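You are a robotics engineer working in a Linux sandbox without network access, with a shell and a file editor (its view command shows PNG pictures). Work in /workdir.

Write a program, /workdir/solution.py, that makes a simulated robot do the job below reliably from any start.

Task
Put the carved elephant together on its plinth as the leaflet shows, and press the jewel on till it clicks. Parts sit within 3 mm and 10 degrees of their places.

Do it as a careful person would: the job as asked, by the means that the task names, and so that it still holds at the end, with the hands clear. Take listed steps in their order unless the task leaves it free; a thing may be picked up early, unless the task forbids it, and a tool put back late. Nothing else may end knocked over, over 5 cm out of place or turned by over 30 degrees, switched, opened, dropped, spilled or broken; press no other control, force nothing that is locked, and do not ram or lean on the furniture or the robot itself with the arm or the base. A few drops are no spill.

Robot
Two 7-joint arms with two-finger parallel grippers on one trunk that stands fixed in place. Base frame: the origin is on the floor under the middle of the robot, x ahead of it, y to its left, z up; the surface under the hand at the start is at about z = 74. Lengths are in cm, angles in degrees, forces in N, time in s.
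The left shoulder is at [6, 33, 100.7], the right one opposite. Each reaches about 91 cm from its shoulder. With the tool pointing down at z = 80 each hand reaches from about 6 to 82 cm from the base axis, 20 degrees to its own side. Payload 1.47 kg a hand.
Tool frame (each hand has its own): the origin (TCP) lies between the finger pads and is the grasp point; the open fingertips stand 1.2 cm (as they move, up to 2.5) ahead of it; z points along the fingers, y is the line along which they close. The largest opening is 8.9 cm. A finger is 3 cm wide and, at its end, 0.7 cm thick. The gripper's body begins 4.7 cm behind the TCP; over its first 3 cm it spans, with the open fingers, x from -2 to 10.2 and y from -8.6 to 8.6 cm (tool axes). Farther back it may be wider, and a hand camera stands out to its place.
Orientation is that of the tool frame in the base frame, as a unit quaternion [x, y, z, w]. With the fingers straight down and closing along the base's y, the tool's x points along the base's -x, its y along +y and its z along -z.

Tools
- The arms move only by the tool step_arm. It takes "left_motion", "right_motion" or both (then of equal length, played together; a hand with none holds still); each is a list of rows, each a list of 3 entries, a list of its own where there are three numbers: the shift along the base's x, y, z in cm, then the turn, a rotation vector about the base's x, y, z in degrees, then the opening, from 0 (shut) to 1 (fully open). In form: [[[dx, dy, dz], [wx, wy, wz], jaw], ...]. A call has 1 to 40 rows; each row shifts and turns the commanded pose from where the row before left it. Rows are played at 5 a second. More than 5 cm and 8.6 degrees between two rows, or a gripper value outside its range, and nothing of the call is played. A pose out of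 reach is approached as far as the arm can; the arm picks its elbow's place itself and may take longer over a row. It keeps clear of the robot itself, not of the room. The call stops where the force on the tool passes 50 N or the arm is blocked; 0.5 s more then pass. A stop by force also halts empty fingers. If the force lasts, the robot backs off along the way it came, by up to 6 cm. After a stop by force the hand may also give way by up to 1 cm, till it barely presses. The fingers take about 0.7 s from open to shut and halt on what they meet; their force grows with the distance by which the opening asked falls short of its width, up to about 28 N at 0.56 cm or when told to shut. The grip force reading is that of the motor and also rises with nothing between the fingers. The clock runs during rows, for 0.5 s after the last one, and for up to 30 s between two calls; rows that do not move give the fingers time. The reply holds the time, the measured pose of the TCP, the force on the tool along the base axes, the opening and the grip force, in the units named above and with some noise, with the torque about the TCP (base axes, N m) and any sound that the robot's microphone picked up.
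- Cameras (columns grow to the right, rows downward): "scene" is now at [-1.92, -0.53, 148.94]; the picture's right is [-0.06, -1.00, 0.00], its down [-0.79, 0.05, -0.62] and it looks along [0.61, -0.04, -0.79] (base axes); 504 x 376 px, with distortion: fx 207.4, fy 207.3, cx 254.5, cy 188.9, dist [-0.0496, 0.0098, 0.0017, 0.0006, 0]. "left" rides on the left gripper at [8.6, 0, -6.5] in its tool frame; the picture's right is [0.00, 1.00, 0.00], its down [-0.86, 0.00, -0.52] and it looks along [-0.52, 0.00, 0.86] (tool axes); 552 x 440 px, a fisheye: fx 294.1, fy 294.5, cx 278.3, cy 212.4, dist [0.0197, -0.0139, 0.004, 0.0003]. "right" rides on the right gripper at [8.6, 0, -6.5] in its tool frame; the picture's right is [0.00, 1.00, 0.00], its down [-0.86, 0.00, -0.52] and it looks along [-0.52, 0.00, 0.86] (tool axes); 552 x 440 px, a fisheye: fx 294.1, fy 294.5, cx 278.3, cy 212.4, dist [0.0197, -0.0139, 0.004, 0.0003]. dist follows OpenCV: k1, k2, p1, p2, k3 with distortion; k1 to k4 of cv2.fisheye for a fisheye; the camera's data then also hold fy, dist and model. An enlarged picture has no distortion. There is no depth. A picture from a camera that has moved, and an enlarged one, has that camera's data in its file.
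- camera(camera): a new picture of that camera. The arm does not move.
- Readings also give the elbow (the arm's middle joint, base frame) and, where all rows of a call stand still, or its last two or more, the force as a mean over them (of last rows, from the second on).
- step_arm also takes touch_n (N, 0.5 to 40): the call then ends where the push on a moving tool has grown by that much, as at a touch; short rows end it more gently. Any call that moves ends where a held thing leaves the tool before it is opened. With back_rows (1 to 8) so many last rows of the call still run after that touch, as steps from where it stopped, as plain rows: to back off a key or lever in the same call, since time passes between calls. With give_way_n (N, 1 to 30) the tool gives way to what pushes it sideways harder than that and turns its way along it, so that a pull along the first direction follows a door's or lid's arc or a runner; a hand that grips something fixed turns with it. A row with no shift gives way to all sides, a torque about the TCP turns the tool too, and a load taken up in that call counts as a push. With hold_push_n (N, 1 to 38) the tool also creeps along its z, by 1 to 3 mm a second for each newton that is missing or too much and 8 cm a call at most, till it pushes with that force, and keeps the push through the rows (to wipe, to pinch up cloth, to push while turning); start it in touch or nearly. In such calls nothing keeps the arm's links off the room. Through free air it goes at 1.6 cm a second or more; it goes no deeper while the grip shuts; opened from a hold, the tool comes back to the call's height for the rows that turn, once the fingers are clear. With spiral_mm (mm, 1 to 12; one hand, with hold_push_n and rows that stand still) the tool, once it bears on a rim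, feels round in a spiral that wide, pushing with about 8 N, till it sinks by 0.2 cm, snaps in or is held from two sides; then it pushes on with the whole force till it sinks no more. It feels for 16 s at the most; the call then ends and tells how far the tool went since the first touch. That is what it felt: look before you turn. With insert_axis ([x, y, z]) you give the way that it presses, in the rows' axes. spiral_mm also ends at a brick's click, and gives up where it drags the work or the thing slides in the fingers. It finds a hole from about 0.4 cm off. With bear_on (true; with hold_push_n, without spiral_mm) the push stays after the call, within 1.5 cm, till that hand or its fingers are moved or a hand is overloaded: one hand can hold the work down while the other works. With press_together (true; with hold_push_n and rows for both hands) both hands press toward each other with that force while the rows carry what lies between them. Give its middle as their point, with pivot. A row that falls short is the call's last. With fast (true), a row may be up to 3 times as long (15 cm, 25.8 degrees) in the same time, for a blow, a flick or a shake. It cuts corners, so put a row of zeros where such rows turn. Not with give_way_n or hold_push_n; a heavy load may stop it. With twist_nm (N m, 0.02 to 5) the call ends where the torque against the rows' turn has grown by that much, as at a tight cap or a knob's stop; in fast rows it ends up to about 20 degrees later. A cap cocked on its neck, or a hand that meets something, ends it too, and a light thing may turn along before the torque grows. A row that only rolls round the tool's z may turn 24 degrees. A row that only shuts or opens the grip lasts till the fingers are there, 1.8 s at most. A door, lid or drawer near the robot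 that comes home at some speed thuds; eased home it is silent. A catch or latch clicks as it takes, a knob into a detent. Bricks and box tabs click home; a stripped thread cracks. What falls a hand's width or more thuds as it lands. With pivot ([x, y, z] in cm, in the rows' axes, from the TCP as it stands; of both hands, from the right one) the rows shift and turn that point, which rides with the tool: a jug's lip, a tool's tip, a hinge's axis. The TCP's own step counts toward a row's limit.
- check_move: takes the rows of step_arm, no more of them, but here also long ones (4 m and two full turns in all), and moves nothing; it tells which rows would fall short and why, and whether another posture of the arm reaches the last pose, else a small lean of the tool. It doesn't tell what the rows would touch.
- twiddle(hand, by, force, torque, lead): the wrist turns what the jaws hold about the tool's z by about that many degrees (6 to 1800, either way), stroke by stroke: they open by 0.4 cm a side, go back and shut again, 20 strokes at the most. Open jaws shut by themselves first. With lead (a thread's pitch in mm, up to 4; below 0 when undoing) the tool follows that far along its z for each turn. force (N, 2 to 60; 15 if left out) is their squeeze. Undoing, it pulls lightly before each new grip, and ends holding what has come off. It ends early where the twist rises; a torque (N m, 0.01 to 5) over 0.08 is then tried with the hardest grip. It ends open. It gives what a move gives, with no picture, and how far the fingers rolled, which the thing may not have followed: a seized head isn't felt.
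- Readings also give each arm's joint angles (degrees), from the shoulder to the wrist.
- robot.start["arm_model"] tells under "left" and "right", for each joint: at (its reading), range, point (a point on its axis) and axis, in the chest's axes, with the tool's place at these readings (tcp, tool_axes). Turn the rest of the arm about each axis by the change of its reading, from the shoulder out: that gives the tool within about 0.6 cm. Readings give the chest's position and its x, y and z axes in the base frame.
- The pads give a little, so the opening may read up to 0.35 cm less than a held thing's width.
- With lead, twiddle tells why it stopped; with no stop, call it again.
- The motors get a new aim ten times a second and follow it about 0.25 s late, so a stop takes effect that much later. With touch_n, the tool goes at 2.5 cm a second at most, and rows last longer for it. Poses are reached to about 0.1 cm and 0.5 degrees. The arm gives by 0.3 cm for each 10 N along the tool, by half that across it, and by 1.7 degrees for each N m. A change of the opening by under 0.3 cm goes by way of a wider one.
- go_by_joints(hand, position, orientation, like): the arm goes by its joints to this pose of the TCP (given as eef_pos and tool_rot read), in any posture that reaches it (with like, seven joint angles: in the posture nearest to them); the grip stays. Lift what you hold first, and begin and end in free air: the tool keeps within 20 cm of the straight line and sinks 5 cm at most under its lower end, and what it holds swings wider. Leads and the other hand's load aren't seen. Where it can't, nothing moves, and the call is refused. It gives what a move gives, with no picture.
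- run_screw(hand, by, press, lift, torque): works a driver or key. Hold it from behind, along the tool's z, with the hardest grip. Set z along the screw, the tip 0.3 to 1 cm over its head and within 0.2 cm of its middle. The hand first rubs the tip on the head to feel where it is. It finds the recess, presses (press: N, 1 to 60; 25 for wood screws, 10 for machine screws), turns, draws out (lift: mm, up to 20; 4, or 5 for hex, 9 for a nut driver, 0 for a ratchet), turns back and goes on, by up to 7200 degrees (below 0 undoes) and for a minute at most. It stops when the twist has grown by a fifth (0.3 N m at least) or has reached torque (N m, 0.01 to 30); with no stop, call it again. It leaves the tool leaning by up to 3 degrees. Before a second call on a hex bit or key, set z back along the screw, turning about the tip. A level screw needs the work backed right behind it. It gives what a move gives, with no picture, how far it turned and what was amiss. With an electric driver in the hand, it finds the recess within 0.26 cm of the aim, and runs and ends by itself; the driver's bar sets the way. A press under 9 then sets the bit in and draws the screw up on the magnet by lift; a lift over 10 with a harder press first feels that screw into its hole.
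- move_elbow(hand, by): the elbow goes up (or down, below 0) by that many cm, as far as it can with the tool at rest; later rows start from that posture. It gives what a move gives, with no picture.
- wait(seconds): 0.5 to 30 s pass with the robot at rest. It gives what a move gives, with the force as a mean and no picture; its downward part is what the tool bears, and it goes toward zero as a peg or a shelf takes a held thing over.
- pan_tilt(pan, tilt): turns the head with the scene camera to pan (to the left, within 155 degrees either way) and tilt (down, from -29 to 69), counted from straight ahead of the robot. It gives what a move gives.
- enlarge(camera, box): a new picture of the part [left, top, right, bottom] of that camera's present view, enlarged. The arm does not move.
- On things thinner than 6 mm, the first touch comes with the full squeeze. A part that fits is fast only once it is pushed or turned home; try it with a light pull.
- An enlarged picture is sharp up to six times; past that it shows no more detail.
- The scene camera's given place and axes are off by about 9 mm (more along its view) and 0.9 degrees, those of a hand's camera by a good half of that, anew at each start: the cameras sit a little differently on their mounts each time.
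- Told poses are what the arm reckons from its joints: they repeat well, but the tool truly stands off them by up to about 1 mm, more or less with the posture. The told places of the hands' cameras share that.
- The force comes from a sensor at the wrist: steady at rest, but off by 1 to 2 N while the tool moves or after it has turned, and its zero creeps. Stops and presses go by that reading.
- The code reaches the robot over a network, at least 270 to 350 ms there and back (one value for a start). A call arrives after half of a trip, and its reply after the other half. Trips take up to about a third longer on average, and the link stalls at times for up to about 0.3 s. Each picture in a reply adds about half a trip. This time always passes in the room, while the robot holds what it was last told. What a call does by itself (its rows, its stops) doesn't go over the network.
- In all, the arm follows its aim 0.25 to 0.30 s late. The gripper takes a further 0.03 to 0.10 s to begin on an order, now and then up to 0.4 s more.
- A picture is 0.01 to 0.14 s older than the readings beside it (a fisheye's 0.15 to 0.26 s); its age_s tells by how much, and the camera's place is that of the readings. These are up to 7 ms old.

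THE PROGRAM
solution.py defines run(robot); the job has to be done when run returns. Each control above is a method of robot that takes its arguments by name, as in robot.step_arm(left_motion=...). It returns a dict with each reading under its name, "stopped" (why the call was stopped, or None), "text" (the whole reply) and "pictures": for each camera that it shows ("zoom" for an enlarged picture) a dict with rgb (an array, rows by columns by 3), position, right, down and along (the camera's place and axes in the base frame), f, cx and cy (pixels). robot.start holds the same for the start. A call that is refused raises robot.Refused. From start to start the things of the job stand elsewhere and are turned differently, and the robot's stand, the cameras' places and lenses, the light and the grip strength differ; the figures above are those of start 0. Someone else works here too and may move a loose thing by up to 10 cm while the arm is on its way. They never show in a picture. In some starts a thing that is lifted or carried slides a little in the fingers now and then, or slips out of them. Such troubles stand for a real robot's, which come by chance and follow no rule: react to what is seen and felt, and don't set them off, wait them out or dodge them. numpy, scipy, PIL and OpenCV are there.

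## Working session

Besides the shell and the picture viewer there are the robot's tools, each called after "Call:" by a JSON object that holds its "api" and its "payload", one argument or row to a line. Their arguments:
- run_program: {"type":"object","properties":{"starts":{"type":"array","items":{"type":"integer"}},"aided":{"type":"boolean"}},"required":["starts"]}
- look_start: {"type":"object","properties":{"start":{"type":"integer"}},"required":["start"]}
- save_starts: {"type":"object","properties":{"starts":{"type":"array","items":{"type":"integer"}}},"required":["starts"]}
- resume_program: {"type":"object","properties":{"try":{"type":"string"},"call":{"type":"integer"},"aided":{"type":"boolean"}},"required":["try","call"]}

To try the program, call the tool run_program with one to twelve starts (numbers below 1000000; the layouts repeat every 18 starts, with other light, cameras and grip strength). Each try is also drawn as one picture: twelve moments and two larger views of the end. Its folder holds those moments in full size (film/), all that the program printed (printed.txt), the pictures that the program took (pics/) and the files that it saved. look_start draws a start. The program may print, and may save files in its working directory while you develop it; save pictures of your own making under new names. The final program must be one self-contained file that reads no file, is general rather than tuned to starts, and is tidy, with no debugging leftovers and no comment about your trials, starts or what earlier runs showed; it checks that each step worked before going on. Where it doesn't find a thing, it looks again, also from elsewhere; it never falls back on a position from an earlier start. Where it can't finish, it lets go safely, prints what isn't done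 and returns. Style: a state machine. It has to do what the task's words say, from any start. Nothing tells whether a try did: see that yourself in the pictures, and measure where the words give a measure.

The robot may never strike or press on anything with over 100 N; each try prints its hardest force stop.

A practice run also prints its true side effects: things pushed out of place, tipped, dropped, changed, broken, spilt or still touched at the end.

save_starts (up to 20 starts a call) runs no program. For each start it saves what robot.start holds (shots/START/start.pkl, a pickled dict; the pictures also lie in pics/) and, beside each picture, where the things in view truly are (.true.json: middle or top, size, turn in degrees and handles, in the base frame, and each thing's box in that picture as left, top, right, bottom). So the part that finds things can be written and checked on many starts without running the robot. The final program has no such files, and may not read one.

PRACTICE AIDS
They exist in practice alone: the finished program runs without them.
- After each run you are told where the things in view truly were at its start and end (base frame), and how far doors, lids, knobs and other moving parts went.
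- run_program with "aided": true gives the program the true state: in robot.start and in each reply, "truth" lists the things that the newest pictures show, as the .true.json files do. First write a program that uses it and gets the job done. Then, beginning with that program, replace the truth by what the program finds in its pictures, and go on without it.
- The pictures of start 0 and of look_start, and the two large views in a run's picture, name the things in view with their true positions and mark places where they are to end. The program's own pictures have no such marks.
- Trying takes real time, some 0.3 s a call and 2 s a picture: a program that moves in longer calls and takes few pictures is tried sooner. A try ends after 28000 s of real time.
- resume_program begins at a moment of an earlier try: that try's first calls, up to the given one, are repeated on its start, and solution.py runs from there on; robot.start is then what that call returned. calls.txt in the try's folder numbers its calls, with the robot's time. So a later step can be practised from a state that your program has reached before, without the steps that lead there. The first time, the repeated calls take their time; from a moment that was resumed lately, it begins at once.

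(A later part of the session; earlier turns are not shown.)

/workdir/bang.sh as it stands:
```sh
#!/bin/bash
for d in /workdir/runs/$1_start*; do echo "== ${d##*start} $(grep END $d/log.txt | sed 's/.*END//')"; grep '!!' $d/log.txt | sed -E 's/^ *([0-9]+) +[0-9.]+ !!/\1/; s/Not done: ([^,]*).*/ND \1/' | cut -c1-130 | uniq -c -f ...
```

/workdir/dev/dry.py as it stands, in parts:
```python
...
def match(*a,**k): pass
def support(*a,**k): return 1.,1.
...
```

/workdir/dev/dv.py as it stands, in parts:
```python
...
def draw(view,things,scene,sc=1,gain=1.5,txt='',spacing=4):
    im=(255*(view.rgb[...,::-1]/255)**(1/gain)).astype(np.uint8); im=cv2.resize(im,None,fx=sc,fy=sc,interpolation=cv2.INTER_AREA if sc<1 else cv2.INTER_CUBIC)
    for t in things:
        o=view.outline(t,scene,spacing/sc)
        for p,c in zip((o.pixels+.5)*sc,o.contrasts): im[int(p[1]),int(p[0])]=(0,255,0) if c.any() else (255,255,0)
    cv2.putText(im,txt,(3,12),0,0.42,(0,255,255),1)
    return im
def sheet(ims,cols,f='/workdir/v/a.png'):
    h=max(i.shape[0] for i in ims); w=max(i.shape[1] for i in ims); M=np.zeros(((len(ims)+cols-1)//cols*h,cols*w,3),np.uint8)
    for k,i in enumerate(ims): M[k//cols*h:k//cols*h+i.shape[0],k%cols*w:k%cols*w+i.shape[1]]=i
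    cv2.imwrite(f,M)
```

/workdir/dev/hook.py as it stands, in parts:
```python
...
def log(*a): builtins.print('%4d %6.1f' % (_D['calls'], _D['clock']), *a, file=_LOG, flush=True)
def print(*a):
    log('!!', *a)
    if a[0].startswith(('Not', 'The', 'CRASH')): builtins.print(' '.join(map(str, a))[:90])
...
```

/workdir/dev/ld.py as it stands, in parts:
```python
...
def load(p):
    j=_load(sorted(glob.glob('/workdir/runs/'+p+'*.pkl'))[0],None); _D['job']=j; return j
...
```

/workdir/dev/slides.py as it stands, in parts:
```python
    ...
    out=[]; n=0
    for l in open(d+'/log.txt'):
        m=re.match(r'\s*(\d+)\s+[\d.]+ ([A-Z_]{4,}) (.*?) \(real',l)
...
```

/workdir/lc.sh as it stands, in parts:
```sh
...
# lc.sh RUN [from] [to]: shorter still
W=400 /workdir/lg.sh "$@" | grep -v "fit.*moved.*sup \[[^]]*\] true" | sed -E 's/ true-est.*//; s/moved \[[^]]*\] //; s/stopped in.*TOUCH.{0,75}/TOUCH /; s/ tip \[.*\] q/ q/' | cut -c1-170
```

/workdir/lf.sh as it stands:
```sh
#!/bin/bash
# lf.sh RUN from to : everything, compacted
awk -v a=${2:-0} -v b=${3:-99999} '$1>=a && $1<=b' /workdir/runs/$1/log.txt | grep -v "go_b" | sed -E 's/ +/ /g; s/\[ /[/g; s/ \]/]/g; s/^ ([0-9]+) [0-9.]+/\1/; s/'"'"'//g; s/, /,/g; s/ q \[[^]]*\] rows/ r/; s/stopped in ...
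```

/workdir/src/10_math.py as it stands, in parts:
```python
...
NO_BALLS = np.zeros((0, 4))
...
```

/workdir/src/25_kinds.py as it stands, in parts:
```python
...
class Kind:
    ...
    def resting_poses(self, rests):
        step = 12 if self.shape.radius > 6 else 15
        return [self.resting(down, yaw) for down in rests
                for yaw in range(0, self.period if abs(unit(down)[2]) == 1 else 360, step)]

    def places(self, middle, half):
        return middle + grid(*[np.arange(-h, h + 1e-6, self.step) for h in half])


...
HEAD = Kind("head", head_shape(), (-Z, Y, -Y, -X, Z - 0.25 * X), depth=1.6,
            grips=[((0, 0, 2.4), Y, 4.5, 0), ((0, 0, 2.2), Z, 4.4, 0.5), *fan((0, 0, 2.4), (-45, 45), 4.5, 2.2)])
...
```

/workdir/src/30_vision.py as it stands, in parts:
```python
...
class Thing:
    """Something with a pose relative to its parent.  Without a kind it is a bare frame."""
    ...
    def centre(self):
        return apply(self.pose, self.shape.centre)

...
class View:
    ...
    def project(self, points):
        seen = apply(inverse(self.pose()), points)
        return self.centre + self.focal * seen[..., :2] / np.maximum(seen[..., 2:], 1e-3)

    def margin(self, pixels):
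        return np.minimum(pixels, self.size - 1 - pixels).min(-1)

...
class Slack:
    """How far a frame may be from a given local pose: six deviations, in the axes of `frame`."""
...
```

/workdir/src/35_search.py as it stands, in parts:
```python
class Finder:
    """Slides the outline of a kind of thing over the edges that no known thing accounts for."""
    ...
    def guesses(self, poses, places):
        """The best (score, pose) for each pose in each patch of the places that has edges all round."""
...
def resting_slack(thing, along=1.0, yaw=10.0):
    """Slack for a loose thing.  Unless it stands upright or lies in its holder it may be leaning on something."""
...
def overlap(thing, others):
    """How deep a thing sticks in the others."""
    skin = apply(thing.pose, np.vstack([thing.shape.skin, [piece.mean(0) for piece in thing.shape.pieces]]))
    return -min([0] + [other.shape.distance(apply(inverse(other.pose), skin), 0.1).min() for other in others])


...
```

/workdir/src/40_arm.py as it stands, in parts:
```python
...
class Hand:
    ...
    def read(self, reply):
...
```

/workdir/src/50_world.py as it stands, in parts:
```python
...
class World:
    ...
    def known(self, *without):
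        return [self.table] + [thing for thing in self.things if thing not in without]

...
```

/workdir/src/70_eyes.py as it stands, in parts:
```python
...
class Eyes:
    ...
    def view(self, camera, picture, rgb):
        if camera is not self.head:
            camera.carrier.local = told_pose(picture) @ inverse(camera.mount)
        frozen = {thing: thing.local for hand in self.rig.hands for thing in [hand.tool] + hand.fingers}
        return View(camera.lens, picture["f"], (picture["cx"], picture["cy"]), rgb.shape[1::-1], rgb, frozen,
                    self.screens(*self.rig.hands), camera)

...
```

```bash
cd /workdir; cat src/40_arm.py; cat dev/ld.py dev/ed.py mk.sh; cat dev/hook.py
```

```text
# ------------------------------------------------------------ robot models
# A ball is (x, y, z, radius).  A posture is seven joint angles.

FULL_OPENING = 8.89
REST_POSTURE = np.array([-38, -26, 36, 104, 15, 98, 0], float)


def fingertip(width):
    """How far the fingertips stand ahead of the TCP at an opening."""
    return np.sqrt(5.5 ** 2 - (width / 2 - 0.9) ** 2) - 3.0


def balls(radius, xs, ys, zs):
    return grid(xs, ys, zs, [radius])


FINGER_BALLS = np.vstack([
    balls(0.15, (-1.05, -0.35, 0.35, 1.05), (0.15, 0.57), [-0.15]),
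    balls(0.15, (-1.35, 1.35), (0.15, 0.57), [-0.33]),
    balls(0.36, (-1.2, 1.2), [0.36], (-0.75, -1.4, -2.1, -2.9, -3.7)),
    balls(0.36, (-0.42, 0.42), [0.36], [-0.6]),
    balls(0.69, (-0.3, 0.3), [0.69], (-1.45, -2.3, -3.3)),
    balls(1.0, (-0.5, 0.5), [1.1], [-4.7])])
PALM_BALLS = np.vstack([
    balls(2.0, (-1.2, 1.2), (-3.7, -1.25, 1.25, 3.7), [-6.2]),
    balls(3.9, [0], (-1.9, 1.9), [-9.8]),
    balls(4.7, [0], [0], (-13.5, -17.0)),
    balls(1.6, [0], (-4.6, 4.6), [-16.5]),
    [(9.4, 0, -7.7, 2.8), (5.5, 0, -10.6, 1.8), (-4.2, 0, -9.8, 3.0)]])


def gripper_balls(widths):
    """The gripper at each of the openings, in its tool frame."""
    w = np.asarray(widths, float)[:, None]
    finger = FINGER_BALLS + np.stack([0 * w, w / 2, fingertip(w), 0 * w], -1)
    knee = np.stack([0 * w, 4.6 + 0.37 * w, -3.9 - 0.12 * w - 0.02 * w ** 2, 1.2 + 0 * w], -1)
    links = [knee + share * (finger[:, -1:] * (0, 1, 1, 1) - knee) for share in (0, 0.35, 0.7)]
    side = np.concatenate([finger, *links], 1)
    return np.concatenate([side, side * (1, -1, 1, 1), np.tile(PALM_BALLS, (len(w), 1, 1))], 1)


def carried(poses, local_balls):
    """Balls moved by each of the poses."""
    centres = apply(poses, local_balls[..., :3])
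    return np.concatenate([centres, np.broadcast_to(local_balls[..., 3:], centres.shape[:-1] + (1,))], -1)


def lowest(moving):
    return (moving[..., 2] - moving[..., 3]).min(-1)


def ball_gaps(moving, fixed):
    """The least gap between each set of moving balls and the fixed ones."""
    a, b = np.float32(moving), np.float32(fixed)
    squares = ((length(a[..., :3]) ** 2)[..., None] + (length(b[..., :3]) ** 2)[..., None, :]
               - 2 * a[..., :3] @ np.swapaxes(b[..., :3], -1, -2))
    return (np.sqrt(np.abs(squares)) - a[..., 3:] - b[..., None, :, 3]).min((-1, -2), initial=np.inf)


def angle_about(axis, u, v):
    """The turn about the axis that takes u toward v."""
    return np.degrees(np.arctan2(np.cross(u, v) @ axis, (u * v).sum(-1) - (u @ axis) * (v @ axis)))


def angles_for(axis, u, v, product):
    """The two turns of u about the axis that give it this dot product with v; NaN if there is none."""
    cosine = (product - (u @ axis) * (v @ axis)) / (length(np.cross(axis, u)) * length(np.cross(axis, v)) + 1e-9)
    spread = np.where(np.abs(cosine) < 1.0001, np.degrees(np.arccos(np.clip(cosine, -1, 1))), np.nan)
    return angle_about(axis, u, v)[..., None] + spread[:, None] * SIDES


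class Arm:
    """The kinematics of one arm, from the robot's own account of its joints."""
    ROLLS = np.arange(-168, 169, 6)
    LONGEST = 64.3
    LEVERS = np.radians([60, 60, 45, 50, 22, 26, 10])

    def __init__(self, start, name):
        model, chest = start["arm_model"][name], pose_from(start["chest position"], start["chest axes"])
        self.at, self.limits = np.array(model["at"]), np.transpose(model["range"])
        self.points, self.axes = apply(chest, model["point"]), unit(model["axis"] @ chest[:3, :3].T)
        self.tool = chest @ pose_from(model["tcp"], model["tool_axes"])
        self.shoulder = self.points[0]
        self.links, self.link_balls = self.clothe()
        self.refused = []

    def clothe(self):
        """Balls round the links, and for each the number of joints that move it."""
        shoulder, _, top, elbow, wrist, _, flange = self.points
        hinge, bend, nod = self.axes[1::2] * np.sign(self.axes[0] @ Z)
        forearm = self.axes[4] * np.sign(self.axes[4] @ (wrist - elbow))
        parts = [(0, shoulder - d * Z, 6) for d in (8, 15, 22)]
        parts += [(2, shoulder + s * (top - shoulder) + d * hinge, 6) for s in (0, 0.45) for d in (0, 7)]
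        parts += [(3, shoulder + 0.75 * (top - shoulder), 5.5), (3, elbow, 5.5), (4, elbow - 7.5 * bend, 7.0)]
        parts += [(4, wrist - 27 * forearm - 6.0 * bend, 6.0)]
        parts += [(4, wrist - d * forearm, 5) for d in (25, 19)]
        parts += [(5, wrist - d * forearm - e * nod, 4.6) for d, e in ((13, 1), (7, 4), (0, 5.3))]
        parts += [(6, wrist + nod, 4.8)] + [(6, flange - d * self.tool[:3, 2], 4.9) for d in (6, 9, 11.5)]
        return np.array([link for link, _, _ in parts]), np.array([(*at, radius) for _, at, radius in parts])

    def joint(self, number, angles):
        return turns(self.axes[number], angles, self.points[number])

    def forward(self, postures):
        """The tool's pose and the links' balls in each posture."""
        moved, centres = np.eye(4), np.tile(self.link_balls, (len(postures), 1, 1))
        for number, angles in enumerate(np.transpose(postures - self.at)):
            moved = moved @ self.joint(number, angles)
            rows = self.links == number + 1
            centres[:, rows] = carried(moved, self.link_balls[rows])
        return moved @ self.tool, centres

    def stretch(self, tools):
        """The least distance from shoulder to wrist with the tool in each pose."""
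        wrist = apply(inverse(self.tool), self.points[5])
        shoulder = np.einsum("...ji,...j", tools[..., :3, :3], self.shoulder - tools[..., :3, 3])
        return np.hypot(length(shoulder[..., :2]) - length(wrist[:2]), shoulder[..., 2] - wrist[2])

    def solve(self, tools):
        """For each tool pose, a row of postures that reach it and how awkward each is (infinite if none)."""
        shoulder, elbow, wrist, axes = self.shoulder, self.points[3], self.points[5], self.axes
        hands = ((tools @ inverse(self.tool))[:, None] @ self.joint(6, self.at[6] - self.ROLLS)).reshape(-1, 4, 4)
        back = np.einsum("nji,nj->ni", hands[:, :3, :3], shoulder - hands[:, :3, 3]) - wrist
        upper, lower = shoulder - elbow, wrist - elbow
        bends = angles_for(axes[3], lower, upper, (upper @ upper + lower @ lower - length(back) ** 2) / 2)[:, 1]
        toward = apply(self.joint(3, -bends), shoulder) - wrist
        nods = angles_for(axes[5], back, axes[4], toward @ axes[4])
        rows, branches = np.nonzero(np.isfinite(nods) & (length(back) < self.LONGEST)[:, None])
        bends, nods = bends[rows], nods[rows, branches]
        twists = angle_about(axes[4], apply(turns(axes[5], nods), back[rows, None])[:, 0], toward[rows])
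        rest = hands[rows] @ self.joint(5, -nods) @ self.joint(4, -twists) @ self.joint(3, -bends)
        pointing = rest[:, :3, :3] @ axes[2]
        rolls = self.ROLLS[rows % len(self.ROLLS)] - self.at[6]
        postures, costs = np.zeros((len(hands), 2, 2, 7)), np.full((len(hands), 2, 2), np.inf)
        for branch, lifts in enumerate(angles_for(axes[1], axes[2], axes[0], pointing @ axes[0]).T):
            pans = angle_about(axes[0], apply(turns(axes[1], lifts), axes[2]), pointing)
            left = turns(axes[1], -lifts) @ turns(axes[0], -pans) @ rest
            swivels = angle_about(axes[2], axes[3], left[:, :3, :3] @ axes[3])
            found = (np.stack([pans, lifts, swivels, bends, twists, nods, rolls], 1) + self.at + 180) % 360 - 180
            room = np.minimum(found - self.limits[0], self.limits[1] - found).min(1)
            cost = (length(found / (120, 200, 70, np.inf, 130, np.inf, 300)) ** 2 + np.maximum(0, 1 - room / 20)
                    + np.maximum(0, length(back[rows]) - self.LONGEST + 3) / 3 + np.clip(2 - found[:, 5] / 10, 0, 1.5))
            for _, goal in self.refused:
                cost += np.maximum(0, 5 - length(found - goal) / 10)
            postures[rows, branches, branch] = found
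            costs[rows, branches, branch] = np.where((room > 6) & (cost < 4), cost, np.inf)
        return postures.reshape(len(tools), 4 * len(self.ROLLS), 7), costs.reshape(len(tools), 4 * len(self.ROLLS))

    def follow(self, tools, postures):
        """For each tool pose the posture nearest to a given one, and by how much the joints differ."""
        options, costs = self.solve(tools)
        change = np.where(np.isfinite(costs), length(options - postures[..., None, :]), np.inf)
        return options[np.arange(len(tools)), change.argmin(1)], change.min(1)


def told_pose(picture):
    return pose_from(picture["position"], [picture[axis] for axis in ("right", "down", "along")])


class Camera:
    """A camera whose lens rides on a carrier; the robot tells where it believes the lens to be."""

    def __init__(self, name, picture, carrier, wobble):
        self.name, self.carrier, self.wobble = name, carrier, wobble
        self.mount = inverse(carrier.pose) @ told_pose(picture)
        self.lens = Thing(local=self.mount, parent=carrier)
        self.size = np.array(picture["rgb"].shape[1::-1])
        self.focal, self.centre = picture["f"], np.array([picture["cx"], picture["cy"]])

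    def window(self, point, radius):
        """The part of the picture that shows a ball, or None if its middle is out of view."""
        seen = apply(inverse(self.lens.pose), point)
        angle, spread = np.radians(angle_between(seen, Z)), np.arctan2(radius, length(seen))
        if self.name == "scene":
            slope = np.tan(min(angle, 1.1))
            angle, spread = slope * (1 - 0.04 * slope ** 2), spread * (1 + 0.6 * slope ** 2)
        middle = self.centre + self.focal * angle * unit(seen[:2])
        if np.minimum(middle, self.size - middle).min() < 20:
            return None
        half = np.clip(self.focal * spread / self.size[1], 1 / 12, 1 / 2) * self.size
        middle = np.clip(middle, half, self.size - half)
        return [int(v) for v in (*(middle - half), *(middle + half))]


class Hand:
    """An arm with its gripper and camera, as last read."""

    def __init__(self, start, name):
        self.name, self.arm, self.tool = name, Arm(start, name), Thing()
        self.bulk = len(PALM_BALLS) + len(self.arm.links)
        self.fingers = [Thing(FINGER, parent=self.tool) for _ in SIDES]
        self.posture = self.width = self.force = self.load = self.load_width = self.other = None
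        self.read(start)
        self.opening, self.trail = self.width, []
        self.camera = Camera(name, start["pictures"][name], self.tool, wobble=(0.06, 0.08))

    def read(self, reply):
        spin = Rotation.from_quat(reply[f"{self.name}_tool_rot"]).as_rotvec(degrees=True)
        self.tool.local = shift(*reply[f"{self.name}_eef_pos"]) @ turn(spin)
        self.posture = np.array(reply[f"{self.name}_joint angles"], float)
        self.force = np.array(reply[f"{self.name}_contact_force"], float)
        self.width = reply[f"{self.name}_width"]
        for finger, yaw in zip(self.fingers, (0, 180)):
            finger.local = turn(Z, yaw) @ shift(0, self.width / 2, fingertip(self.width))

    def unload(self, carrier=None):
        part, self.load = self.load, None
        part.put(part.pose, carrier)
        return part

    def tool_balls(self):
        """The gripper and its load, in the tool frame."""
        local = gripper_balls([self.width])[0]
        if self.load is None:
            return local
        return np.vstack([np.insert(apply(self.load.local, self.load.shape.skin), 3, 0.1, axis=1), local])

    def balls(self, postures=None):
        """Load, gripper and arm in each posture, or as they stand."""
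        if postures is None:
            return np.vstack([carried(self.tool.pose, self.tool_balls()), self.arm.forward(self.posture[None])[1][0]])
        tools, links = self.arm.forward(postures)
        return np.concatenate([carried(tools, self.tool_balls()), links], 1)


exec(open('/workdir/dev/dv.py').read())
os.chdir('/workdir/v'); exec(open('/workdir/dev/hook.py').read()); RESUME=STOP=None; print=builtins.print; _LOG=sys.stdout
def load(p):
    j=_load(sorted(glob.glob('/workdir/runs/'+p+'*.pkl'))[0],None); _D['job']=j; return j
_save=lambda j:None
def _dump(job,path):
    job.study=None; job.stances={}
    with open(path,'wb') as f:
        p = _P(f); N = _named(); p.ids = {id(v): k for k, v in N.items()}; p.ids.update({id(v.shape): k + '.shape' for k, v in N.items() if isinstance(v, Kind)}); p.dump(job)
def show(s): return '%s c%.1f w%.1f tilt%.0f tip%s dir%s x%s q%s'%(s.hand.name[0],s.cost,s.width,angle_between(s.tool[:3, 2], -Z),apply(s.grasp, [0, 0, fingertip(s.width)]),s.grasp[:3,2],s.grasp[:3,0],s.posture.round())
def ed(path, *pairs):
    p='/workdir/'+path; s=open(p).read()
    for a,b in zip(pairs[::2],pairs[1::2]):
        assert s.count(a)==1,(path,s.count(a),a[:80]); s=s.replace(a,b)
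    open(p,'w').write(s)
def between(path,a,b,new):
    p='/workdir/'+path; s=open(p).read(); assert s.count(a)==1,(s.count(a),a); i=s.index(a); j=s.index(b,i+len(a)) if b else len(s)
    open(p,'w').write(s[:i]+new+s[j:])
#!/bin/bash
# mk.sh [resume pickle|-] [stop step] [stop state]: development build
cd /workdir; cat src/*.py dev/hook.py > solution.py
R=None; [ -n "$1" ] && [ "$1" != - ] && R="'$1'"; S=None; [ -n "$2" ] && S="('$2','$3')"
echo "RESUME=$R; STOP=$S" >> solution.py; python3 -m py_compile solution.py; rm -rf __pycache__
python3 dev/lint.py


# ===================== development hook =====================
import builtins, pickle, time, os, glob, io, traceback, types
cv2.setNumThreads(1)
np.set_printoptions(suppress=True, precision=2, linewidth=220)
_LOG = open('log.txt', 'w'); _D = dict(calls=0, clock=0.0, pic=0, truth={}, job=None, t0=time.time())
def log(*a): builtins.print('%4d %6.1f' % (_D['calls'], _D['clock']), *a, file=_LOG, flush=True)
def print(*a):
    log('!!', *a)
    if a[0].startswith(('Not', 'The', 'CRASH')): builtins.print(' '.join(map(str, a))[:90])
class _Robot:
    def __init__(s, r): s._r = r; s.start = r.start; s.Refused = r.Refused
    def __getattr__(s, name):
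        def call(**kw):
            try: r = getattr(s._r, name)(**kw)
            except s._r.Refused as e: log('REFUSED', name, e); raise
            _D['calls'] += 1; _D['clock'] = r.get('clock', _D['clock'])
            if r.get('truth'): _D['truth'] = r['truth']
            h = kw.get('hand') or next((k[:-7] for k in kw if k.endswith('_motion')), None)
            if h:
                heard = [l for l in r['text'].split('\n') if any(w in l for w in ('sound', 'heard', 'click', 'thud'))]
                extra = 'dq %.0f' % np.abs(np.subtract(kw['like'], r[h + '_joint angles'])).max() if 'like' in kw else 'rows %d %s' % (len(kw[h + '_motion']), {k: v for k, v in kw.items() if not k.endswith('_motion')} or '')
                log('   ', name[:4], h[0], np.array(r[h + '_eef_pos']), 'F', r[h + '_contact_force'], 'w', r[h + '_width'], 'q', np.round(r[h + '_joint angles']).astype(int), extra, (r['stopped'] or '')[:150], *heard)
            return r
        return call
def _draw(view, things, scene, size=330):
    sc = size / view.size[1]; im = cv2.resize((255 * (view.rgb[..., ::-1] / 255) ** .7).astype(np.uint8), None, fx=sc, fy=sc, interpolation=cv2.INTER_AREA)
    for k, t in enumerate(things):
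        for p in (view.outline(t, scene, 5 / sc).pixels + .5) * sc: im[int(p[1]), int(p[0])] = (0, 255, 0) if k == 0 else (255, 255, 0)
    cv2.putText(im, '%s %.2f/%.2f' % (view.camera.name, *view.support(things[0], scene)), (3, 12), 0, .42, (0, 255, 255), 1)
    return im
def _sheet(views, things, tag, size=330):
    if not views: return
    job = _D['job']; sc = job.world.scene(); ims = [_draw(v, things + [f for h in job.rig.hands for f in h.fingers], sc, size) for v in views]
    rows = [np.hstack(ims[k:k + 4]) for k in range(0, len(ims), 4)]; w = max(r.shape[1] for r in rows)
    cv2.imwrite('d%04d_%s.jpg' % (_D['calls'], tag), np.vstack([np.pad(r, ((0, 0), (0, w - r.shape[1]), (0, 0))) for r in rows]), [1, 92])
def _true(t):
    c = [x for x in _D['truth'] or [] if x['name'].endswith(t.kind.name)]
    if not c: return ''
    x = min(c, key=lambda x: length(t.centre - x['centre'])); return 'true-est %s yaw %s/%.0f tilt %s' % (x['centre'] - t.centre, x.get('yaw'), heading(t.pose), x.get('tilt'))
_fit = Study.fit
def _fit2(s, reach):
    before = s.subject.pose; r = _fit(s, reach); job = _D['job']
    log('  fit', s.subject.kind.name, [v.camera.name[0] for v in s.views], 'moved', twist(inverse(before) @ s.subject.pose), 'doubt %.3f' % s.doubt(), 'sup', np.array(s.support(s.subject)),
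        *(['ref', np.array(s.support(s.reference)), 'err', np.array(next((t for t in job.steps if t.part is s.subject), job.step).error(s.subject))] if s.reference else []), _true(s.subject))
    _sheet(s.views, [s.subject] + [t for t in s.things if t is not s.subject], job.state.name.lower() + '_' + s.subject.kind.name); return r
Study.fit = _fit2
_stock = Eyes.take_stock
def _stock2(s, views, *a, **k):
    old = list(s.world.things); r = _stock(s, views, *a, **k)
    log('  stock', ', '.join('%s %.2f %s' % (t.kind.name, support(views, t, s.world.scene())[0], t.centre[:2].round()) for t in s.world.things if t not in old), 'MISSING', [k.name for k in s.missing().elements()])
    _sheet(views, s.world.known(), 'stock', 376); return r
Eyes.take_stock = _stock2
_cal = Eyes.calibrate
def _cal2(s):
    views = _cal(s); w = s.world; _sheet(views[6:], w.of(PLINTH) + w.known(), 'cal')
    log('  cal table', twist(w.table.pose) - [*TABLE_HALF, 0, 0, 0], 'leaflet', twist(w.of(LEAFLET)[0].pose), 'plinth', twist(w.of(PLINTH)[0].pose), _true(w.of(PLINTH)[0]))
    for c in [s.head] + [h.camera for h in w.hands]: log('  lens', c.name, twist(inverse(c.mount) @ c.lens.local), [twist(v.wobble.local)[:3].round(2).tolist() for v in views[6:] if v.camera is c])
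Eyes.calibrate = _cal2
def _named(): return {k: v for k, v in globals().items() if isinstance(v, (type, Kind, Shape, types.FunctionType)) and getattr(v, '__module__', None) == __name__}
class _P(pickle.Pickler):
    def persistent_id(s, o):
        if isinstance(o, _Robot): return 'robot'
        if isinstance(o, State): return 'State.' + o.name
        return s.ids.get(id(o))
class _U(pickle.Unpickler):
    def persistent_load(s, n): return s.robot if n == 'robot' else eval(n)
def _save(job):
    if job.state.name in ('PICK', 'APPROACH', 'DONE'): return
    keep = job.study, job.stances; job.stances = {}
    if job.state.name != 'PLAN': job.study = None
    else:
        for v in job.study.views: v.__dict__.pop('colours', None)
    with open('s%04d_%s.pkl' % (_D['calls'], job.state.name), 'wb') as f:
        p = _P(f); N = _named(); p.ids = {id(v): k for k, v in N.items()}; p.ids.update({id(v.shape): k + '.shape' for k, v in N.items() if isinstance(v, Kind)}); p.dump(job)
    job.study, job.stances = keep
def _load(path, robot):
    u = _U(open(path, 'rb')); u.robot = robot; job = u.load()
    for h in job.rig.hands: h.__dict__.setdefault('trail', [])
    for h in job.rig.hands: h.arm.__dict__.setdefault('refused', [])
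    job.__dict__.setdefault('troubles', Counter()); job.__dict__.setdefault('accessible', set())
    return job
def _wrap(name):
    f = getattr(Job, name)
    def g(job):
        _D['job'] = job; _save(job); t = time.process_time(); log(name.upper(), job.step.name, '(real %.0f cpu %.0f)' % (time.time() - _D['t0'], t))
        if STOP and (job.step.name, name.upper()) == STOP: return State.DONE
        r = f(job)
        if name in ('plan', 'route') and job.stance: s = job.stance; log('  stance', s.hand.name, 'cost %.1f tilt %.0f' % (s.cost, angle_between(s.tool[:3, 2], -Z)), 'tip', apply(s.grasp, [0, 0, fingertip(s.width)]), 'dir', s.grasp[:3, 2], 'q', s.posture.round())
        return r
    setattr(Job, name, g)
for _s in State:
    if _s is not State.DONE: _wrap(_s.name.lower())
Job.PATIENCE = 6
def run(robot):
    robot = _Robot(robot)
    try:
        if RESUME: _D['calls'] = int(os.path.basename(RESUME)[1:5]); _load('/workdir/' + RESUME, robot).run()
        else: Job(robot).run()
    except Exception as e: log(traceback.format_exc()); print("CRASH", repr(e))
    log('END real %.0f cpu %.0f' % (time.time() - _D['t0'], time.process_time()))
```

```bash
cd /workdir; ls runs/020_start12 | sed -n '1,200p' | tr '\n' ' ' | cut -c1-3000; echo; ls runs/020_start12/pics | wc -l; ls runs/020_start12/pics | sed -n '1,6p'; cat dev/dv.py; grep -n "head" runs/020_start12/*.txt | grep -v log.txt | cut -c1-300 | head
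```

```text
calls.txt d0010_stock.jpg d0049_cal.jpg d0053_locate_leg.jpg d0057_approach_leg.jpg d0063_route_leg.jpg d0067_carry_leg.jpg d0074_align_leg.jpg d0079_verify_leg.jpg d0085_inspect_leg.jpg d0096_locate_leg.jpg d0100_approach_leg.jpg d0106_route_leg.jpg d0111_carry_leg.jpg d0122_align_leg.jpg d0127_verify_leg.jpg d0132_inspect_leg.jpg d0144_locate_leg.jpg d0148_approach_leg.jpg d0154_route_leg.jpg d0159_carry_leg.jpg d0167_align_leg.jpg d0172_verify_leg.jpg d0178_inspect_leg.jpg d0190_locate_leg.jpg d0194_approach_leg.jpg d0200_route_leg.jpg d0206_carry_leg.jpg d0214_align_leg.jpg d0219_verify_leg.jpg d0225_inspect_leg.jpg d0237_locate_body.jpg d0241_approach_body.jpg d0247_route_body.jpg d0252_carry_body.jpg d0256_align_body.jpg d0261_verify_body.jpg d0265_inspect_body.jpg d0276_locate_saddle.jpg d0280_approach_saddle.jpg d0286_route_saddle.jpg d0292_carry_saddle.jpg d0299_align_saddle.jpg d0304_verify_saddle.jpg d0309_inspect_saddle.jpg d0321_locate_head.jpg d0325_approach_head.jpg d0338_stock.jpg d0341_stock.jpg d0344_stock.jpg d0348_stock.jpg d0352_stock.jpg d0356_stock.jpg d0359_stock.jpg d0363_stock.jpg d0367_stock.jpg d0370_stock.jpg d0374_stock.jpg d0377_stock.jpg d0380_stock.jpg d0384_stock.jpg d0388_stock.jpg d0396_stock.jpg d0399_stock.jpg d0402_stock.jpg d0406_stock.jpg d0410_stock.jpg d0414_stock.jpg d0417_stock.jpg d0421_stock.jpg d0425_stock.jpg d0428_stock.jpg d0432_stock.jpg d0435_stock.jpg d0438_stock.jpg d0442_stock.jpg d0446_stock.jpg d0454_stock.jpg d0457_stock.jpg d0460_stock.jpg d0464_stock.jpg d0468_stock.jpg d0472_stock.jpg d0475_stock.jpg d0479_stock.jpg d0483_stock.jpg d0486_stock.jpg d0490_stock.jpg d0493_stock.jpg d0496_stock.jpg d0500_stock.jpg d0504_stock.jpg d0512_stock.jpg d0515_stock.jpg d0518_stock.jpg d0522_stock.jpg d0526_stock.jpg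 d0531_locate_head.jpg d0539_stock.jpg d0542_stock.jpg d0545_stock.jpg d0548_stock.jpg d0552_stock.jpg d0556_stock.jpg d0560_stock.jpg d0564_stock.jpg d0567_stock.jpg d0570_stock.jpg d0574_stock.jpg d0577_stock.jpg d0580_locate_head.jpg film film.png log.txt pics printed.txt s0000_SURVEY.pkl s0010_CALIBRATE.pkl s0049_CHOOSE.pkl s0049_LOCATE.pkl s0053_PLAN.pkl s0061_ROUTE.pkl s0063_CARRY.pkl s0068_ALIGN.pkl s0074_INSERT.pkl s0076_VERIFY.pkl s0079_RELEASE.pkl s0083_INSPECT.pkl s0085_INSPECT.pkl s0085_SEEK.pkl s0093_CHOOSE.pkl s0093_LOCATE.pkl s0096_PLAN.pkl s0104_ROUTE.pkl s0106_CARRY.pkl s0112_ALIGN.pkl s0122_INSERT.pkl s0124_VERIFY.pkl s0127_RELEASE.pkl s0130_INSPECT.pkl s0132_INSPECT.pkl s0132_SEEK.pkl s0140_CHOOSE.pkl s0140_LOCATE.pkl s0144_PLAN.pkl s0152_ROUTE.pkl s0154_CARRY.pkl s0160_ALIGN.pkl s0167_INSERT.pkl s0169_VERIFY.pkl s0172_RELEASE.pkl s0176_INSPECT.pkl s0178_INSPECT.pkl s0178_SEEK.pkl s0186_CHOOSE.pkl s0186_LOCATE.pkl s0190_PLAN.pkl s0198_ROUTE.pkl s0200_CARRY.pkl s0207_ALIGN.pkl s0214_INSERT.pkl s0216_VERIFY.pkl s0219_RELEASE.pkl s0223_INSPECT.pkl s0225_INSPECT.pkl s0225_SEEK.pkl s0233_CHOOSE.pkl s0233_LOCATE.pkl s0237_PLAN.pkl s0245_ROUTE.pkl s0247_CARRY.pkl s0253_ALIGN

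514
000_left.json
000_left.png
000_right.json
000_right.png
000_scene.json
000_scene.png
"""dev helpers: load the sources into one namespace"""
import glob,pickle,json,time,sys,re,os
for _f in sorted(glob.glob('/workdir/src/*.py')): exec(compile(open(_f).read(),_f,'exec'))
np.set_printoptions(suppress=True,precision=2,linewidth=200)
def truths(s):
    T={}
    for c in ('scene','left','right'):
        for t in json.load(open(f'/workdir/shots/{s}/pics/000_{c}.true.json'))['things']: T[(t['name'],tuple(t['centre']))]=t
    return [T[k] for k in sorted(T)]
def told(z):
    P=shift(*z['position']); P[:3,:3]=Rotation.from_matrix(np.array([z['right'],z['down'],z['along']]).T).as_matrix(); return P
def PR(pr):
    P=shift(*pr[0]); P[:3,:3]=pr[1]; return P
def draw(view,things,scene,sc=1,gain=1.5,txt='',spacing=4):
    im=(255*(view.rgb[...,::-1]/255)**(1/gain)).astype(np.uint8); im=cv2.resize(im,None,fx=sc,fy=sc,interpolation=cv2.INTER_AREA if sc<1 else cv2.INTER_CUBIC)
    for t in things:
        o=view.outline(t,scene,spacing/sc)
        for p,c in zip((o.pixels+.5)*sc,o.contrasts): im[int(p[1]),int(p[0])]=(0,255,0) if c.any() else (255,255,0)
    cv2.putText(im,txt,(3,12),0,0.42,(0,255,255),1)
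    return im
def sheet(ims,cols,f='/workdir/v/a.png'):
    h=max(i.shape[0] for i in ims); w=max(i.shape[1] for i in ims); M=np.zeros(((len(ims)+cols-1)//cols*h,cols*w,3),np.uint8)
    for k,i in enumerate(ims): M[k//cols*h:k//cols*h+i.shape[0],k%cols*w:k%cols*w+i.shape[1]]=i
    cv2.imwrite(f,M)
runs/020_start12/printed.txt:1:Not done: head, left tusk, right tusk, left ear, right ear, tail, cup, jewel
```

```bash
cd /workdir; ls runs/020_start12/*.pkl | sed -n '70,200p' | xargs -n1 basename | tr '\n' ' '; echo; ls runs/020_start12/pics | grep png | sed -n '150,200p' | tr '\n' ' '; sed -n '325,345p' runs/020_start12/calls.txt | cut -c1-150; cat runs/020_start12/pics/$(ls runs/020_start12/pics | grep json | sed -n 170p) | tr -d ' \n' | cut -c1-600
```

```text
s0301_VERIFY.pkl s0304_RELEASE.pkl s0307_INSPECT.pkl s0309_INSPECT.pkl s0309_SEEK.pkl s0317_CHOOSE.pkl s0317_LOCATE.pkl s0321_PLAN.pkl s0329_RECOVER.pkl s0330_SEEK.pkl s0388_CHOOSE.pkl s0388_RECOVER.pkl s0388_SEEK.pkl s0446_CHOOSE.pkl s0446_RECOVER.pkl s0446_SEEK.pkl s0504_CHOOSE.pkl s0504_RECOVER.pkl s0504_SEEK.pkl s0526_CHOOSE.pkl s0526_LOCATE.pkl s0531_RECOVER.pkl s0531_SEEK.pkl s0577_CHOOSE.pkl s0577_LOCATE.pkl s0580_GIVE_UP.pkl 
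329_zoom.png 330_zoom.png 333_zoom.png 336_zoom.png 337_zoom.png 338_zoom.png 343_zoom.png 344_zoom.png 347_zoom.png 348_zoom.png 349_zoom.png 350_zoom.png 351_zoom.png 352_zoom.png 353_zoom.png 356_zoom.png 360_zoom.png 369_zoom.png 370_zoom.png 371_zoom.png 372_zoom.png 373_zoom.png 374_zoom.png 378_zoom.png 382_zoom.png 386_zoom.png 391_zoom.png 395_zoom.png 399_zoom.png 403_zoom.png 407_zoom.png 411_zoom.png 415_zoom.png 419_zoom.png 422_zoom.png 426_zoom.png 431_zoom.png 434_zoom.png 435_zoom.png 436_zoom.png 437_zoom.png 438_zoom.png 439_zoom.png 442_zoom.png 446_zoom.png 450_zoom.png 454_zoom.png 459_zoom.png 462_zoom.png 466_zoom.png 471_zoom.png 325 591.8 s enlarge
326 593.5 s step_arm
327 597.4 s step_arm
328 599.6 s step_arm
329 603.4 s step_arm
330 604.5 s step_arm
331 607.4 s go_by_joints
332 608.7 s wait
333 609.0 s enlarge
334 609.5 s enlarge
335 610.0 s enlarge
336 610.5 s enlarge
337 611.2 s enlarge
338 611.7 s enlarge
339 643.8 s go_by_joints
340 645.2 s wait
341 645.5 s enlarge
342 678.1 s go_by_joints
343 679.4 s wait
344 679.8 s enlarge
345 705.0 s go_by_joints
{"position":[-1.7,-0.74,149.24],"right":[-0.0871,-0.9962,0.0],"down":[-0.7626,0.0667,-0.6434],"along":[0.6409,-0.0561,-0.7656],"f":909.6,"cx":599.8,"cy":13.0,"age_s":0.035}
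```

```bash
cd /workdir; cat >> dev/ld.py <<'EOF'
def pic(run,call):
    d=glob.glob('/workdir/runs/'+run)[0]
    calls=[int(l.split()[0]) for l in open(d+'/calls.txt') if 'enlarge' in l]
    fs=sorted(glob.glob(d+'/pics/*_zoom.png'),key=lambda f:int(os.path.basename(f).split('_')[0]))
    f=fs[calls.index(call)-len(calls)]; p=json.load(open(f[:-3]+'json')); p['rgb']=cv2.imread(f)[...,::-1].copy(); return p
def views_of(j,run,calls):
    out=[]
    for c in calls:
        p=pic(run,c); cam=j.eyes.head
        if p['rgb'].shape[:2]!=(376,504) and p['position'][2]<140:
            last=[l.split() for l in open('/workdir/runs/'+run+'/log.txt') if l.split()[2:3] in (['go_b'],['step']) and int(l.split()[0])<c][-1]
            cam=j.rig.hands['lr'.index(last[3])].camera
        out.append(j.eyes.view(cam,p,p['rgb']))
        if cam is not j.eyes.head: out[-1].spheres=NO_BALLS
    return out
EOF
cat > /tmp/t.py <<'EOF'
exec(open('/workdir/dev/ld.py').read())
j=load('020_start12/s0388_CHOOSE'); w=j.world
print([(t.kind.name,t.centre.round(1)) for t in w.things])
V=views_of(j,'020_start12',range(333,339)); H=views_of(j,'020_start12',[341])
print([v.size for v in V+H])
ims=[]
for views in (V,H):
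  for rest in HEAD.rests:
    poses=HEAD.resting_poses([rest]); places=HEAD.places(np.array([49.7,-13.2,74]),(4,4,0))
    v=max(views,key=lambda v:v.margin(v.project(places.mean(0))))
    g=sorted(Finder(v,HEAD,w.known(),places.mean(0)).guesses(poses,places),key=lambda g:-g[0])[0]
    t=Thing(HEAD,g[1]); o=overlap(t,w.known()); match([v],[t],[resting_slack(t)],w.known()+[t],1.5*HEAD.step); s=support([v],t,w.known()+[t])
    s0=s; match([v],[t],[Slack(t,(1,1,.3,10,10,10))],w.known()+[t],.8); s=support([v],t,w.known()+[t])
    print(rest,'%.2f'%g[0],o,np.array(s0),np.array(s),overlap(t,w.known()),t.centre)
    im=draw(v,[t],w.known()+[t],1); c=v.project(np.array([49.7,-13.2,76])).astype(int); im=np.pad(im,((70,70),(70,70),(0,0)))[c[1]:c[1]+140,c[0]:c[0]+140]; ims.append(cv2.resize(im,None,fx=2,fy=2))
sheet(ims,5)
EOF
export OMP_NUM_THREADS=1 OPENBLAS_NUM_THREADS=1; python3 /tmp/t.py; sed -n 55,76p src/20_models.py
```

```text
[('leaflet', array([75.3, -3.6, 87.5])), ('saddle', array([51.1, -2.2, 85.1])), ('body', array([51. , -0.4, 84.3])), ('leg', array([52.4,  0.8, 78.1])), ('leg', array([49.4,  0.6, 78.1])), ('leg', array([52.8, -5.2, 78.1])), ('leg', array([49.9, -5.3, 78.1])), ('jewel', array([ 65.2, -23.3,  75.6])), ('cup', array([43.2, 24.6, 75.5])), ('ear holder', array([ 41.9, -27.2,  76.6])), ('leg holder', array([59., 23., 75.])), ('tusk rest', array([ 71.5, -35.9,  74.9])), ('ear', array([ 41.9, -27.3,  78.1])), ('ear', array([ 44.6, -21.2,  78.1])), ('tusk', array([ 73.7, -37. ,  75.8])), ('tusk', array([ 69.2, -34.9,  75.8])), ('plinth', array([51.1, -2.2, 74.9])), ('tail', array([ 50.4, -17.3,  75.3]))]
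[array([504, 376]), array([504, 376]), array([504, 376]), array([504, 376]), array([504, 376]), array([504, 376]), array([552, 552])]
[-0. -0. -1.] 0.57 0.1821117401123047 [0.37 1.  ] [0.82 0.99] 0.1417992115020752 [ 50.14 -13.4   76.31]
[0. 1. 0.] 0.50 0 [0.38 1.  ] [0.32 1.  ] 0.06080198287963867 [ 50.14 -12.75  76.79]
[-0. -1. -0.] 0.43 0.2024979591369629 [0.32 1.  ] [0.33 0.99] 0.2537195682525635 [ 50.12 -12.47  76.38]
[-1. -0. -0.] 0.45 0.21447968482971191 [0.31 1.  ] [0.32 1.  ] 0 [ 49.55 -13.53  79.14]
[-0.25  0.    1.  ] 0.47 0.13909697532653809 [0.33 0.96] [0.43 0.96] 0.10039997100830078 [ 54.27 -14.97  76.11]
[-0. -0. -1.] 0.49 0.1821117401123047 [0.33 1.  ] [0.85 1.  ] 0.1298864334821701 [ 49.61 -13.26  76.6 ]
[0. 1. 0.] 0.38 0.12595057487487793 [0.3 1. ] [0.32 1.  ] 0.13085269927978516 [ 49.69 -14.79  75.9 ]
[-0. -1. -0.] 0.40 0.12989270687103271 [0.31 1.  ] [0.26 1.  ] 0.13204073905944824 [ 49.92 -12.68  76.05]
[-1. -0. -0.] 0.44 0.1597888469696045 [0.38 1.  ] [0.36 1.  ] 0 [ 50.95 -13.65  78.7 ]
[-0.25  0.    1.  ] 0.57 0.13864755630493164 [0.4 1. ] [0.4 1. ] 0.022552724927663803 [ 49.5  -13.23  76.15]
    return Shape(
        ("cloth", plate(half, *ridge, *[(-y, z) for y, z in ridge])),
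        *mirrored("cloth", plate(half, *ridge, *knee)),
        *mirrored("cloth", plate(half, *knee, *hem)),
        *mirrored("gold", plate(half, *hem, (3.02, -3.01), (3.40, -2.99))),
        ("gold", lathe((top, 1.40), (1.20, 1.40), (SADDLE_TOP, 1.30), count=32)),
        ("hole", square_hole(SADDLE_TOP, 0.49, 0.49)))


def head_shape():
    return Shape(
        ("red", loft(2.60, (0, 1.67, 1.60), (0.71, 2.11, 2.03), (1.79, 2.28, 2.19), (2.91, 2.29, 2.19),
                     (3.86, 2.08, 1.98), (HEAD_TOP, 1.72, 1.65))),
        *tube("red", (1.75, 2.26, 1.06), (2.87, 1.62, 0.87), (3.66, 1.13, 0.77), (4.25, 1.08, 0.74),
              (5.01, 1.38, 0.68), (5.50, 2.08, 0.64), (5.62, 2.96, 0.58), (5.36, 3.95, 0.52),
              (5.11, 4.82, 0.46), (5.29, 5.33, 0.44), (5.68, 5.60, 0.45)),
        *mirrored("gold", apply(TUSK_SOCKET, lathe((-1.30, 0.62), (-0.10, 0.61), (0, 0.57)))),
        *mirrored("hole", apply(TUSK_SOCKET, round_hole(0, 0.34))),
        *mirrored("hole", square_hole(0, 0.29, 0.49) + EAR_SLOT),
        ("hole", square_hole(0, 0.59, 0.59)))
```

```bash
cd /workdir; python3 dev/picks.py 020 tail | cut -c1-220 | head -40; ls runs | tr '\n' ' '; sed -n 1,30p src/10_math.py
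```

```text
19 
 683 P r c8.8 t45 [-2.03 -.51 -3.85] [0 .71 -.71] te[.01 -.06 -.13] T w0.79 SET 
 708 P l c4.6 t4 [-2.03 .25 -2.8] [0 1. 0] te[.08 -.09 -.16] w0.92 
 714 H r c3.4 t15 [-.68 0 .44] [-.26 0 -.97] te[.11 -.06 -.16] !717 tail slipped out of the fi
6 
 587 P r c5.0 t4 [.6 .38 -.04] [0 1. 0] te[-.06 .05 -.01] w2.01 
 593 H l c3.8 t15 [-2.94 0 -3.66] [.26 0 -.97] te[.01 .05 -.08] !595 tail slipped out of the fi 
 610 P l c5.3 t4 [.6 .38 -.04] [0 1. 0] te[.11 -.02 .04] w2.01 
 616 H r c3.7 t15 [-2.94 0 -3.66] [.26 0 -.97] te[.02 .02 .03] w0.81 REL
7 
 626 P r c11.8 t15 [-2.03 -.04 -3.93] [0 .97 -.26] te[.17 -.22 .14] T T w0.0 !631 fingers did not get hold o 
 653 P r c4.9 t4 [-2.03 .25 -2.8] [0 1. 0] te[.1 -.18 .1] w0.88 
 659 H l c4.4 t15 [-.68 0 .44] [-.26 0 -.97] te[.01 -.13 .19] w1.12 SET SET
002_start0 003_start0 004_start0 005_start8 006_start8 007_start8 008_start1 008_start10 008_start14 008_start3 008_start4 008_start5 008_start7 008_start9 009_start0 010_start0 010_start8 011_start8 012_start8 013_start8 014_start8 015_start8 016_start8 017_start8 018_start0 018_start1 018_start2 018_start3 018_start4 018_start5 019_start0 019_start1 019_start2 019_start3 019_start4 019_start5 020_start10 020_start11 020_start12 020_start14 020_start15 020_start16 020_start18 020_start19 020_start22 020_start6 020_start7 020_start9 dry """Puts the carved elephant together on its plinth.

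Every part has a small solid model.  Models are matched to the edges in the
pictures to tell where a part lies, how it sits in the fingers and whether it
is seated.  The same models give collision-free grasps, views and ways.  One
hand works while the other watches.  The state machine is at the end.

Units: cm, degrees, N.  A pose is a 4 x 4 matrix.
"""
import itertools
import re
from collections import Counter
from contextlib import suppress
from dataclasses import dataclass, replace
from enum import Enum, auto
from functools import cache, cached_property
from operator import itemgetter

import cv2
import numpy as np
from scipy.sparse.csgraph import dijkstra
from scipy.spatial import ConvexHull
from scipy.spatial.distance import cdist
from scipy.spatial.transform import Rotation

# ---------------------------------------------------------------- geometry

X, Y, Z = np.eye(3)
SIDES = (1, -1)
NO_BALLS = np.zeros((0, 4))
```

```bash
cd /workdir; ./lf.sh 020_start19 708 718 | cut -c1-200; sed -n '712,718p' runs/020_start19/calls.txt; ./lf.sh 020_start6 590 596 | cut -c1-200; grep -h "stock" runs/020_start6/log.txt | tail -2 | cut -c1-200; for s in 6 7 9 10 12 14 15 18 19 22; do grep -h "cal table" runs/020_start$s/log.txt | sed 's/.*cal table//; s/true-est.*//' | tr -s ' '; done
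```

```text
708 fit tail [l,r,l,l] moved [-0. .02 -.02 -.2 -.03 -.32] d.063 sup [.94 1.] true-est [.08 -.09 -.16]
708 PICK tail 
709 step l [41.55 .35 81.1] w 1.72 r 2 
710 step l [41.81 .61 76.57] w 1.72 r 15 {touch_n: 3.5} 
711 step l [41.81 .61 76.57] w .92 r 2 
712 step l [41.71 .56 83.58] w .92 r 10 
712 ROUTE tail 
714 fit tail [l,s] moved [-.02 .01 .03 -.12 -.45 .09] d.047 sup [.8 .73] true-est [.11 -.06 -.16]
714 stance right cost 3.4 tilt 15 tip [-.68 0. .44] dir [-.26 0. -.97]
714 HAND_OVER tail 
715 step r [41.17 -25.06 115.8] w 1.95 r 1 
717 !! tail: the tail slipped out of the fingers
717 RECOVER tail 
717 SEEK tail 
712 1384.7 s step_arm
713 1385.1 s enlarge
714 1385.7 s enlarge
715 1387.6 s step_arm
716 1389.9 s go_by_joints
717 1392.2 s go_by_joints
718 1394.5 s go_by_joints
590 step r [62.39 -12.38 76.66] w 2.01 r 2 
591 step r [62.38 -12.37 83.57] w 2.01 r 10 
591 ROUTE tail 
593 fit tail [r,s] moved [-.02 -.02 -.03 -.22 -.34 -.87] d.045 sup [.7 .76] true-est [.01 .05 -.08]
593 stance left cost 3.8 tilt 15 tip [-2.94 0. -3.66] dir [.26 0. -.97]
593 HAND_OVER tail 
594 step l [41.21 25.05 115.91] w 1.77 r 1 
595 !! tail: the tail slipped out of the fingers
595 RECOVER tail 
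595 SEEK tail 
 603 1098.7   stock tail 0.87 [58.  4.] MISSING []
 685 1229.4   stock cup 0.88 [ 33. -23.] MISSING []
 [ 26.03 -53.91 73.99 0.02 -0.01 -0.04] leaflet [68.17 -3.9 74.41 0.03 1.29 -2.06] plinth [46.23 -4.02 73.99 -0.02 0.19 -2.88] 
 [ 25.9 -58.95 73.84 -0.02 -0.02 -0.02] leaflet [67.87 -3.97 74.23 -0.17 1.18 1.78] plinth [ 43.41 -11.73 73.87 -0.07 -0.25 101.5 ] 
 [ 24.81 -58.89 73.86 0.04 -0.17 -0.14] leaflet [ 65.75 -13.29 74.3 0.14 1.05 -3.57] plinth [49.79 -8.75 73.87 -0.25 -0.32 81.33] 
 [ 35.94 -48.9 73.93 0.01 0.01 -0.15] leaflet [78.26 -3.57 74.38 -0.03 1.78 -0.16] plinth [68.08 -1.18 73.92 -0.12 -0.38 96.07] 
 [ 25.96 -48.89 73.98 0.01 -0.02 -0.13] leaflet [68.3 -3.57 74.41 -0.06 1.29 -0.16] plinth [51.11 -2.22 73.96 -0.25 -0.33 94. ] 
 [ 35.92 -48.85 74.13 0.02 -0.04 -0.24] leaflet [77.69 -7.94 74.57 -0.09 1.33 1.9 ] plinth [63.33 -6.64 74.12 -0.26 -0.38 88.48] 
 [ 40.95 -53.85 74.08 0.01 -0.03 0.18] leaflet [83.32 -5.06 74.53 -0.15 1.46 -0.1 ] plinth [ 70.32 -10.81 74.07 0.05 -0.39 144.44] 
 [ 35.94 -53.94 74.03 0. -0.02 -0.18] leaflet [77.18 -5.13 74.49 -0.01 1.34 -2.41] plinth [60.54 -2.12 74.02 0.04 0.11 -0.97] 
 [ 34.35 -48.9 74.05 0.02 -0. 0.18] leaflet [76.64 -5.56 74.48 -0. 1.7 0.68] plinth [ 65.41 -5.37 74.05 0.09 0.03 178.85] 
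 [ 39.23 -48.96 74.08 -0.01 -0.03 -0.05] leaflet [80.97 -4.12 74.49 -0.1 1.24 2.52] plinth [62.8 -5.91 74.07 -0.36 -0.27 98.97] 
```

```bash
cd /workdir; awk '$1>=716 && $1<=717' runs/020_start19/log.txt | cut -c1-260; awk '$1==595' runs/020_start6/log.txt | head -1| cut -c1-300; grep -h -B1 "slipped" runs/020_start{12,15,18,7,9,10,14,22}/log.txt runs/019*/log.txt | cut -c1-260
```

```text
 716 1389.9     go_b l [59.11 10.41 95.07] F [0.0, 0.3, 0.0] w 0.92 q [ 12  15  11 104   0  52  13] dq 0 
 717 1392.2     go_b l [51.88 15.29 85.33] F [0.0, 4.1, -2.7] w 0.0 q [ 3 30  9 98 21 78 62] dq 56 stopped (left hand): the held thing left the tool; the commanded pose is now the measured one heard: thud
 717 1392.2 !! tail: the tail slipped out of the fingers
 717 1392.2 RECOVER tail (real 2355 cpu 351)
 717 1392.2 SEEK tail (real 2355 cpu 351)
 595 1094.8     go_b r [49.   11.54 96.07] F [-1.7, 2.1, 2.2] w 0.0 q [28 21 12 98 28 52 12] dq 54 stopped (right hand): the held thing left the tool; the commanded pose is now the measured one heard: thud
 329  603.4     step r [ 58.24 -21.15  84.25] F [0.2, -0.2, -0.1] w 0.0 q [ 14  21  -1 112   0  47  89] rows 10  stopped in row 10 (right hand): the held thing left the tool; the commanded pose is now the measured one
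 329  603.4 !! head: the head slipped out of the fingers
--
 377  693.3     go_b r [ 54.46 -12.84  83.46] F [1.3, 0.4, 1.5] w 0.0 q [   9   20   12  116    0   44 -108] dq 12 stopped (right hand): the held thing left the tool; the commanded pose is now the measured one
 377  693.3 !! left tusk: the tusk slipped out of the fingers
--
 501 1009.7     step r [49.74 -1.08 83.7 ] F [-0.3, 0.1, -0.2] w 0.0 q [ 13  20  21 118   8  36 -63] rows 10  
 501 1009.7 !! right tusk: the tusk slipped out of the fingers
```

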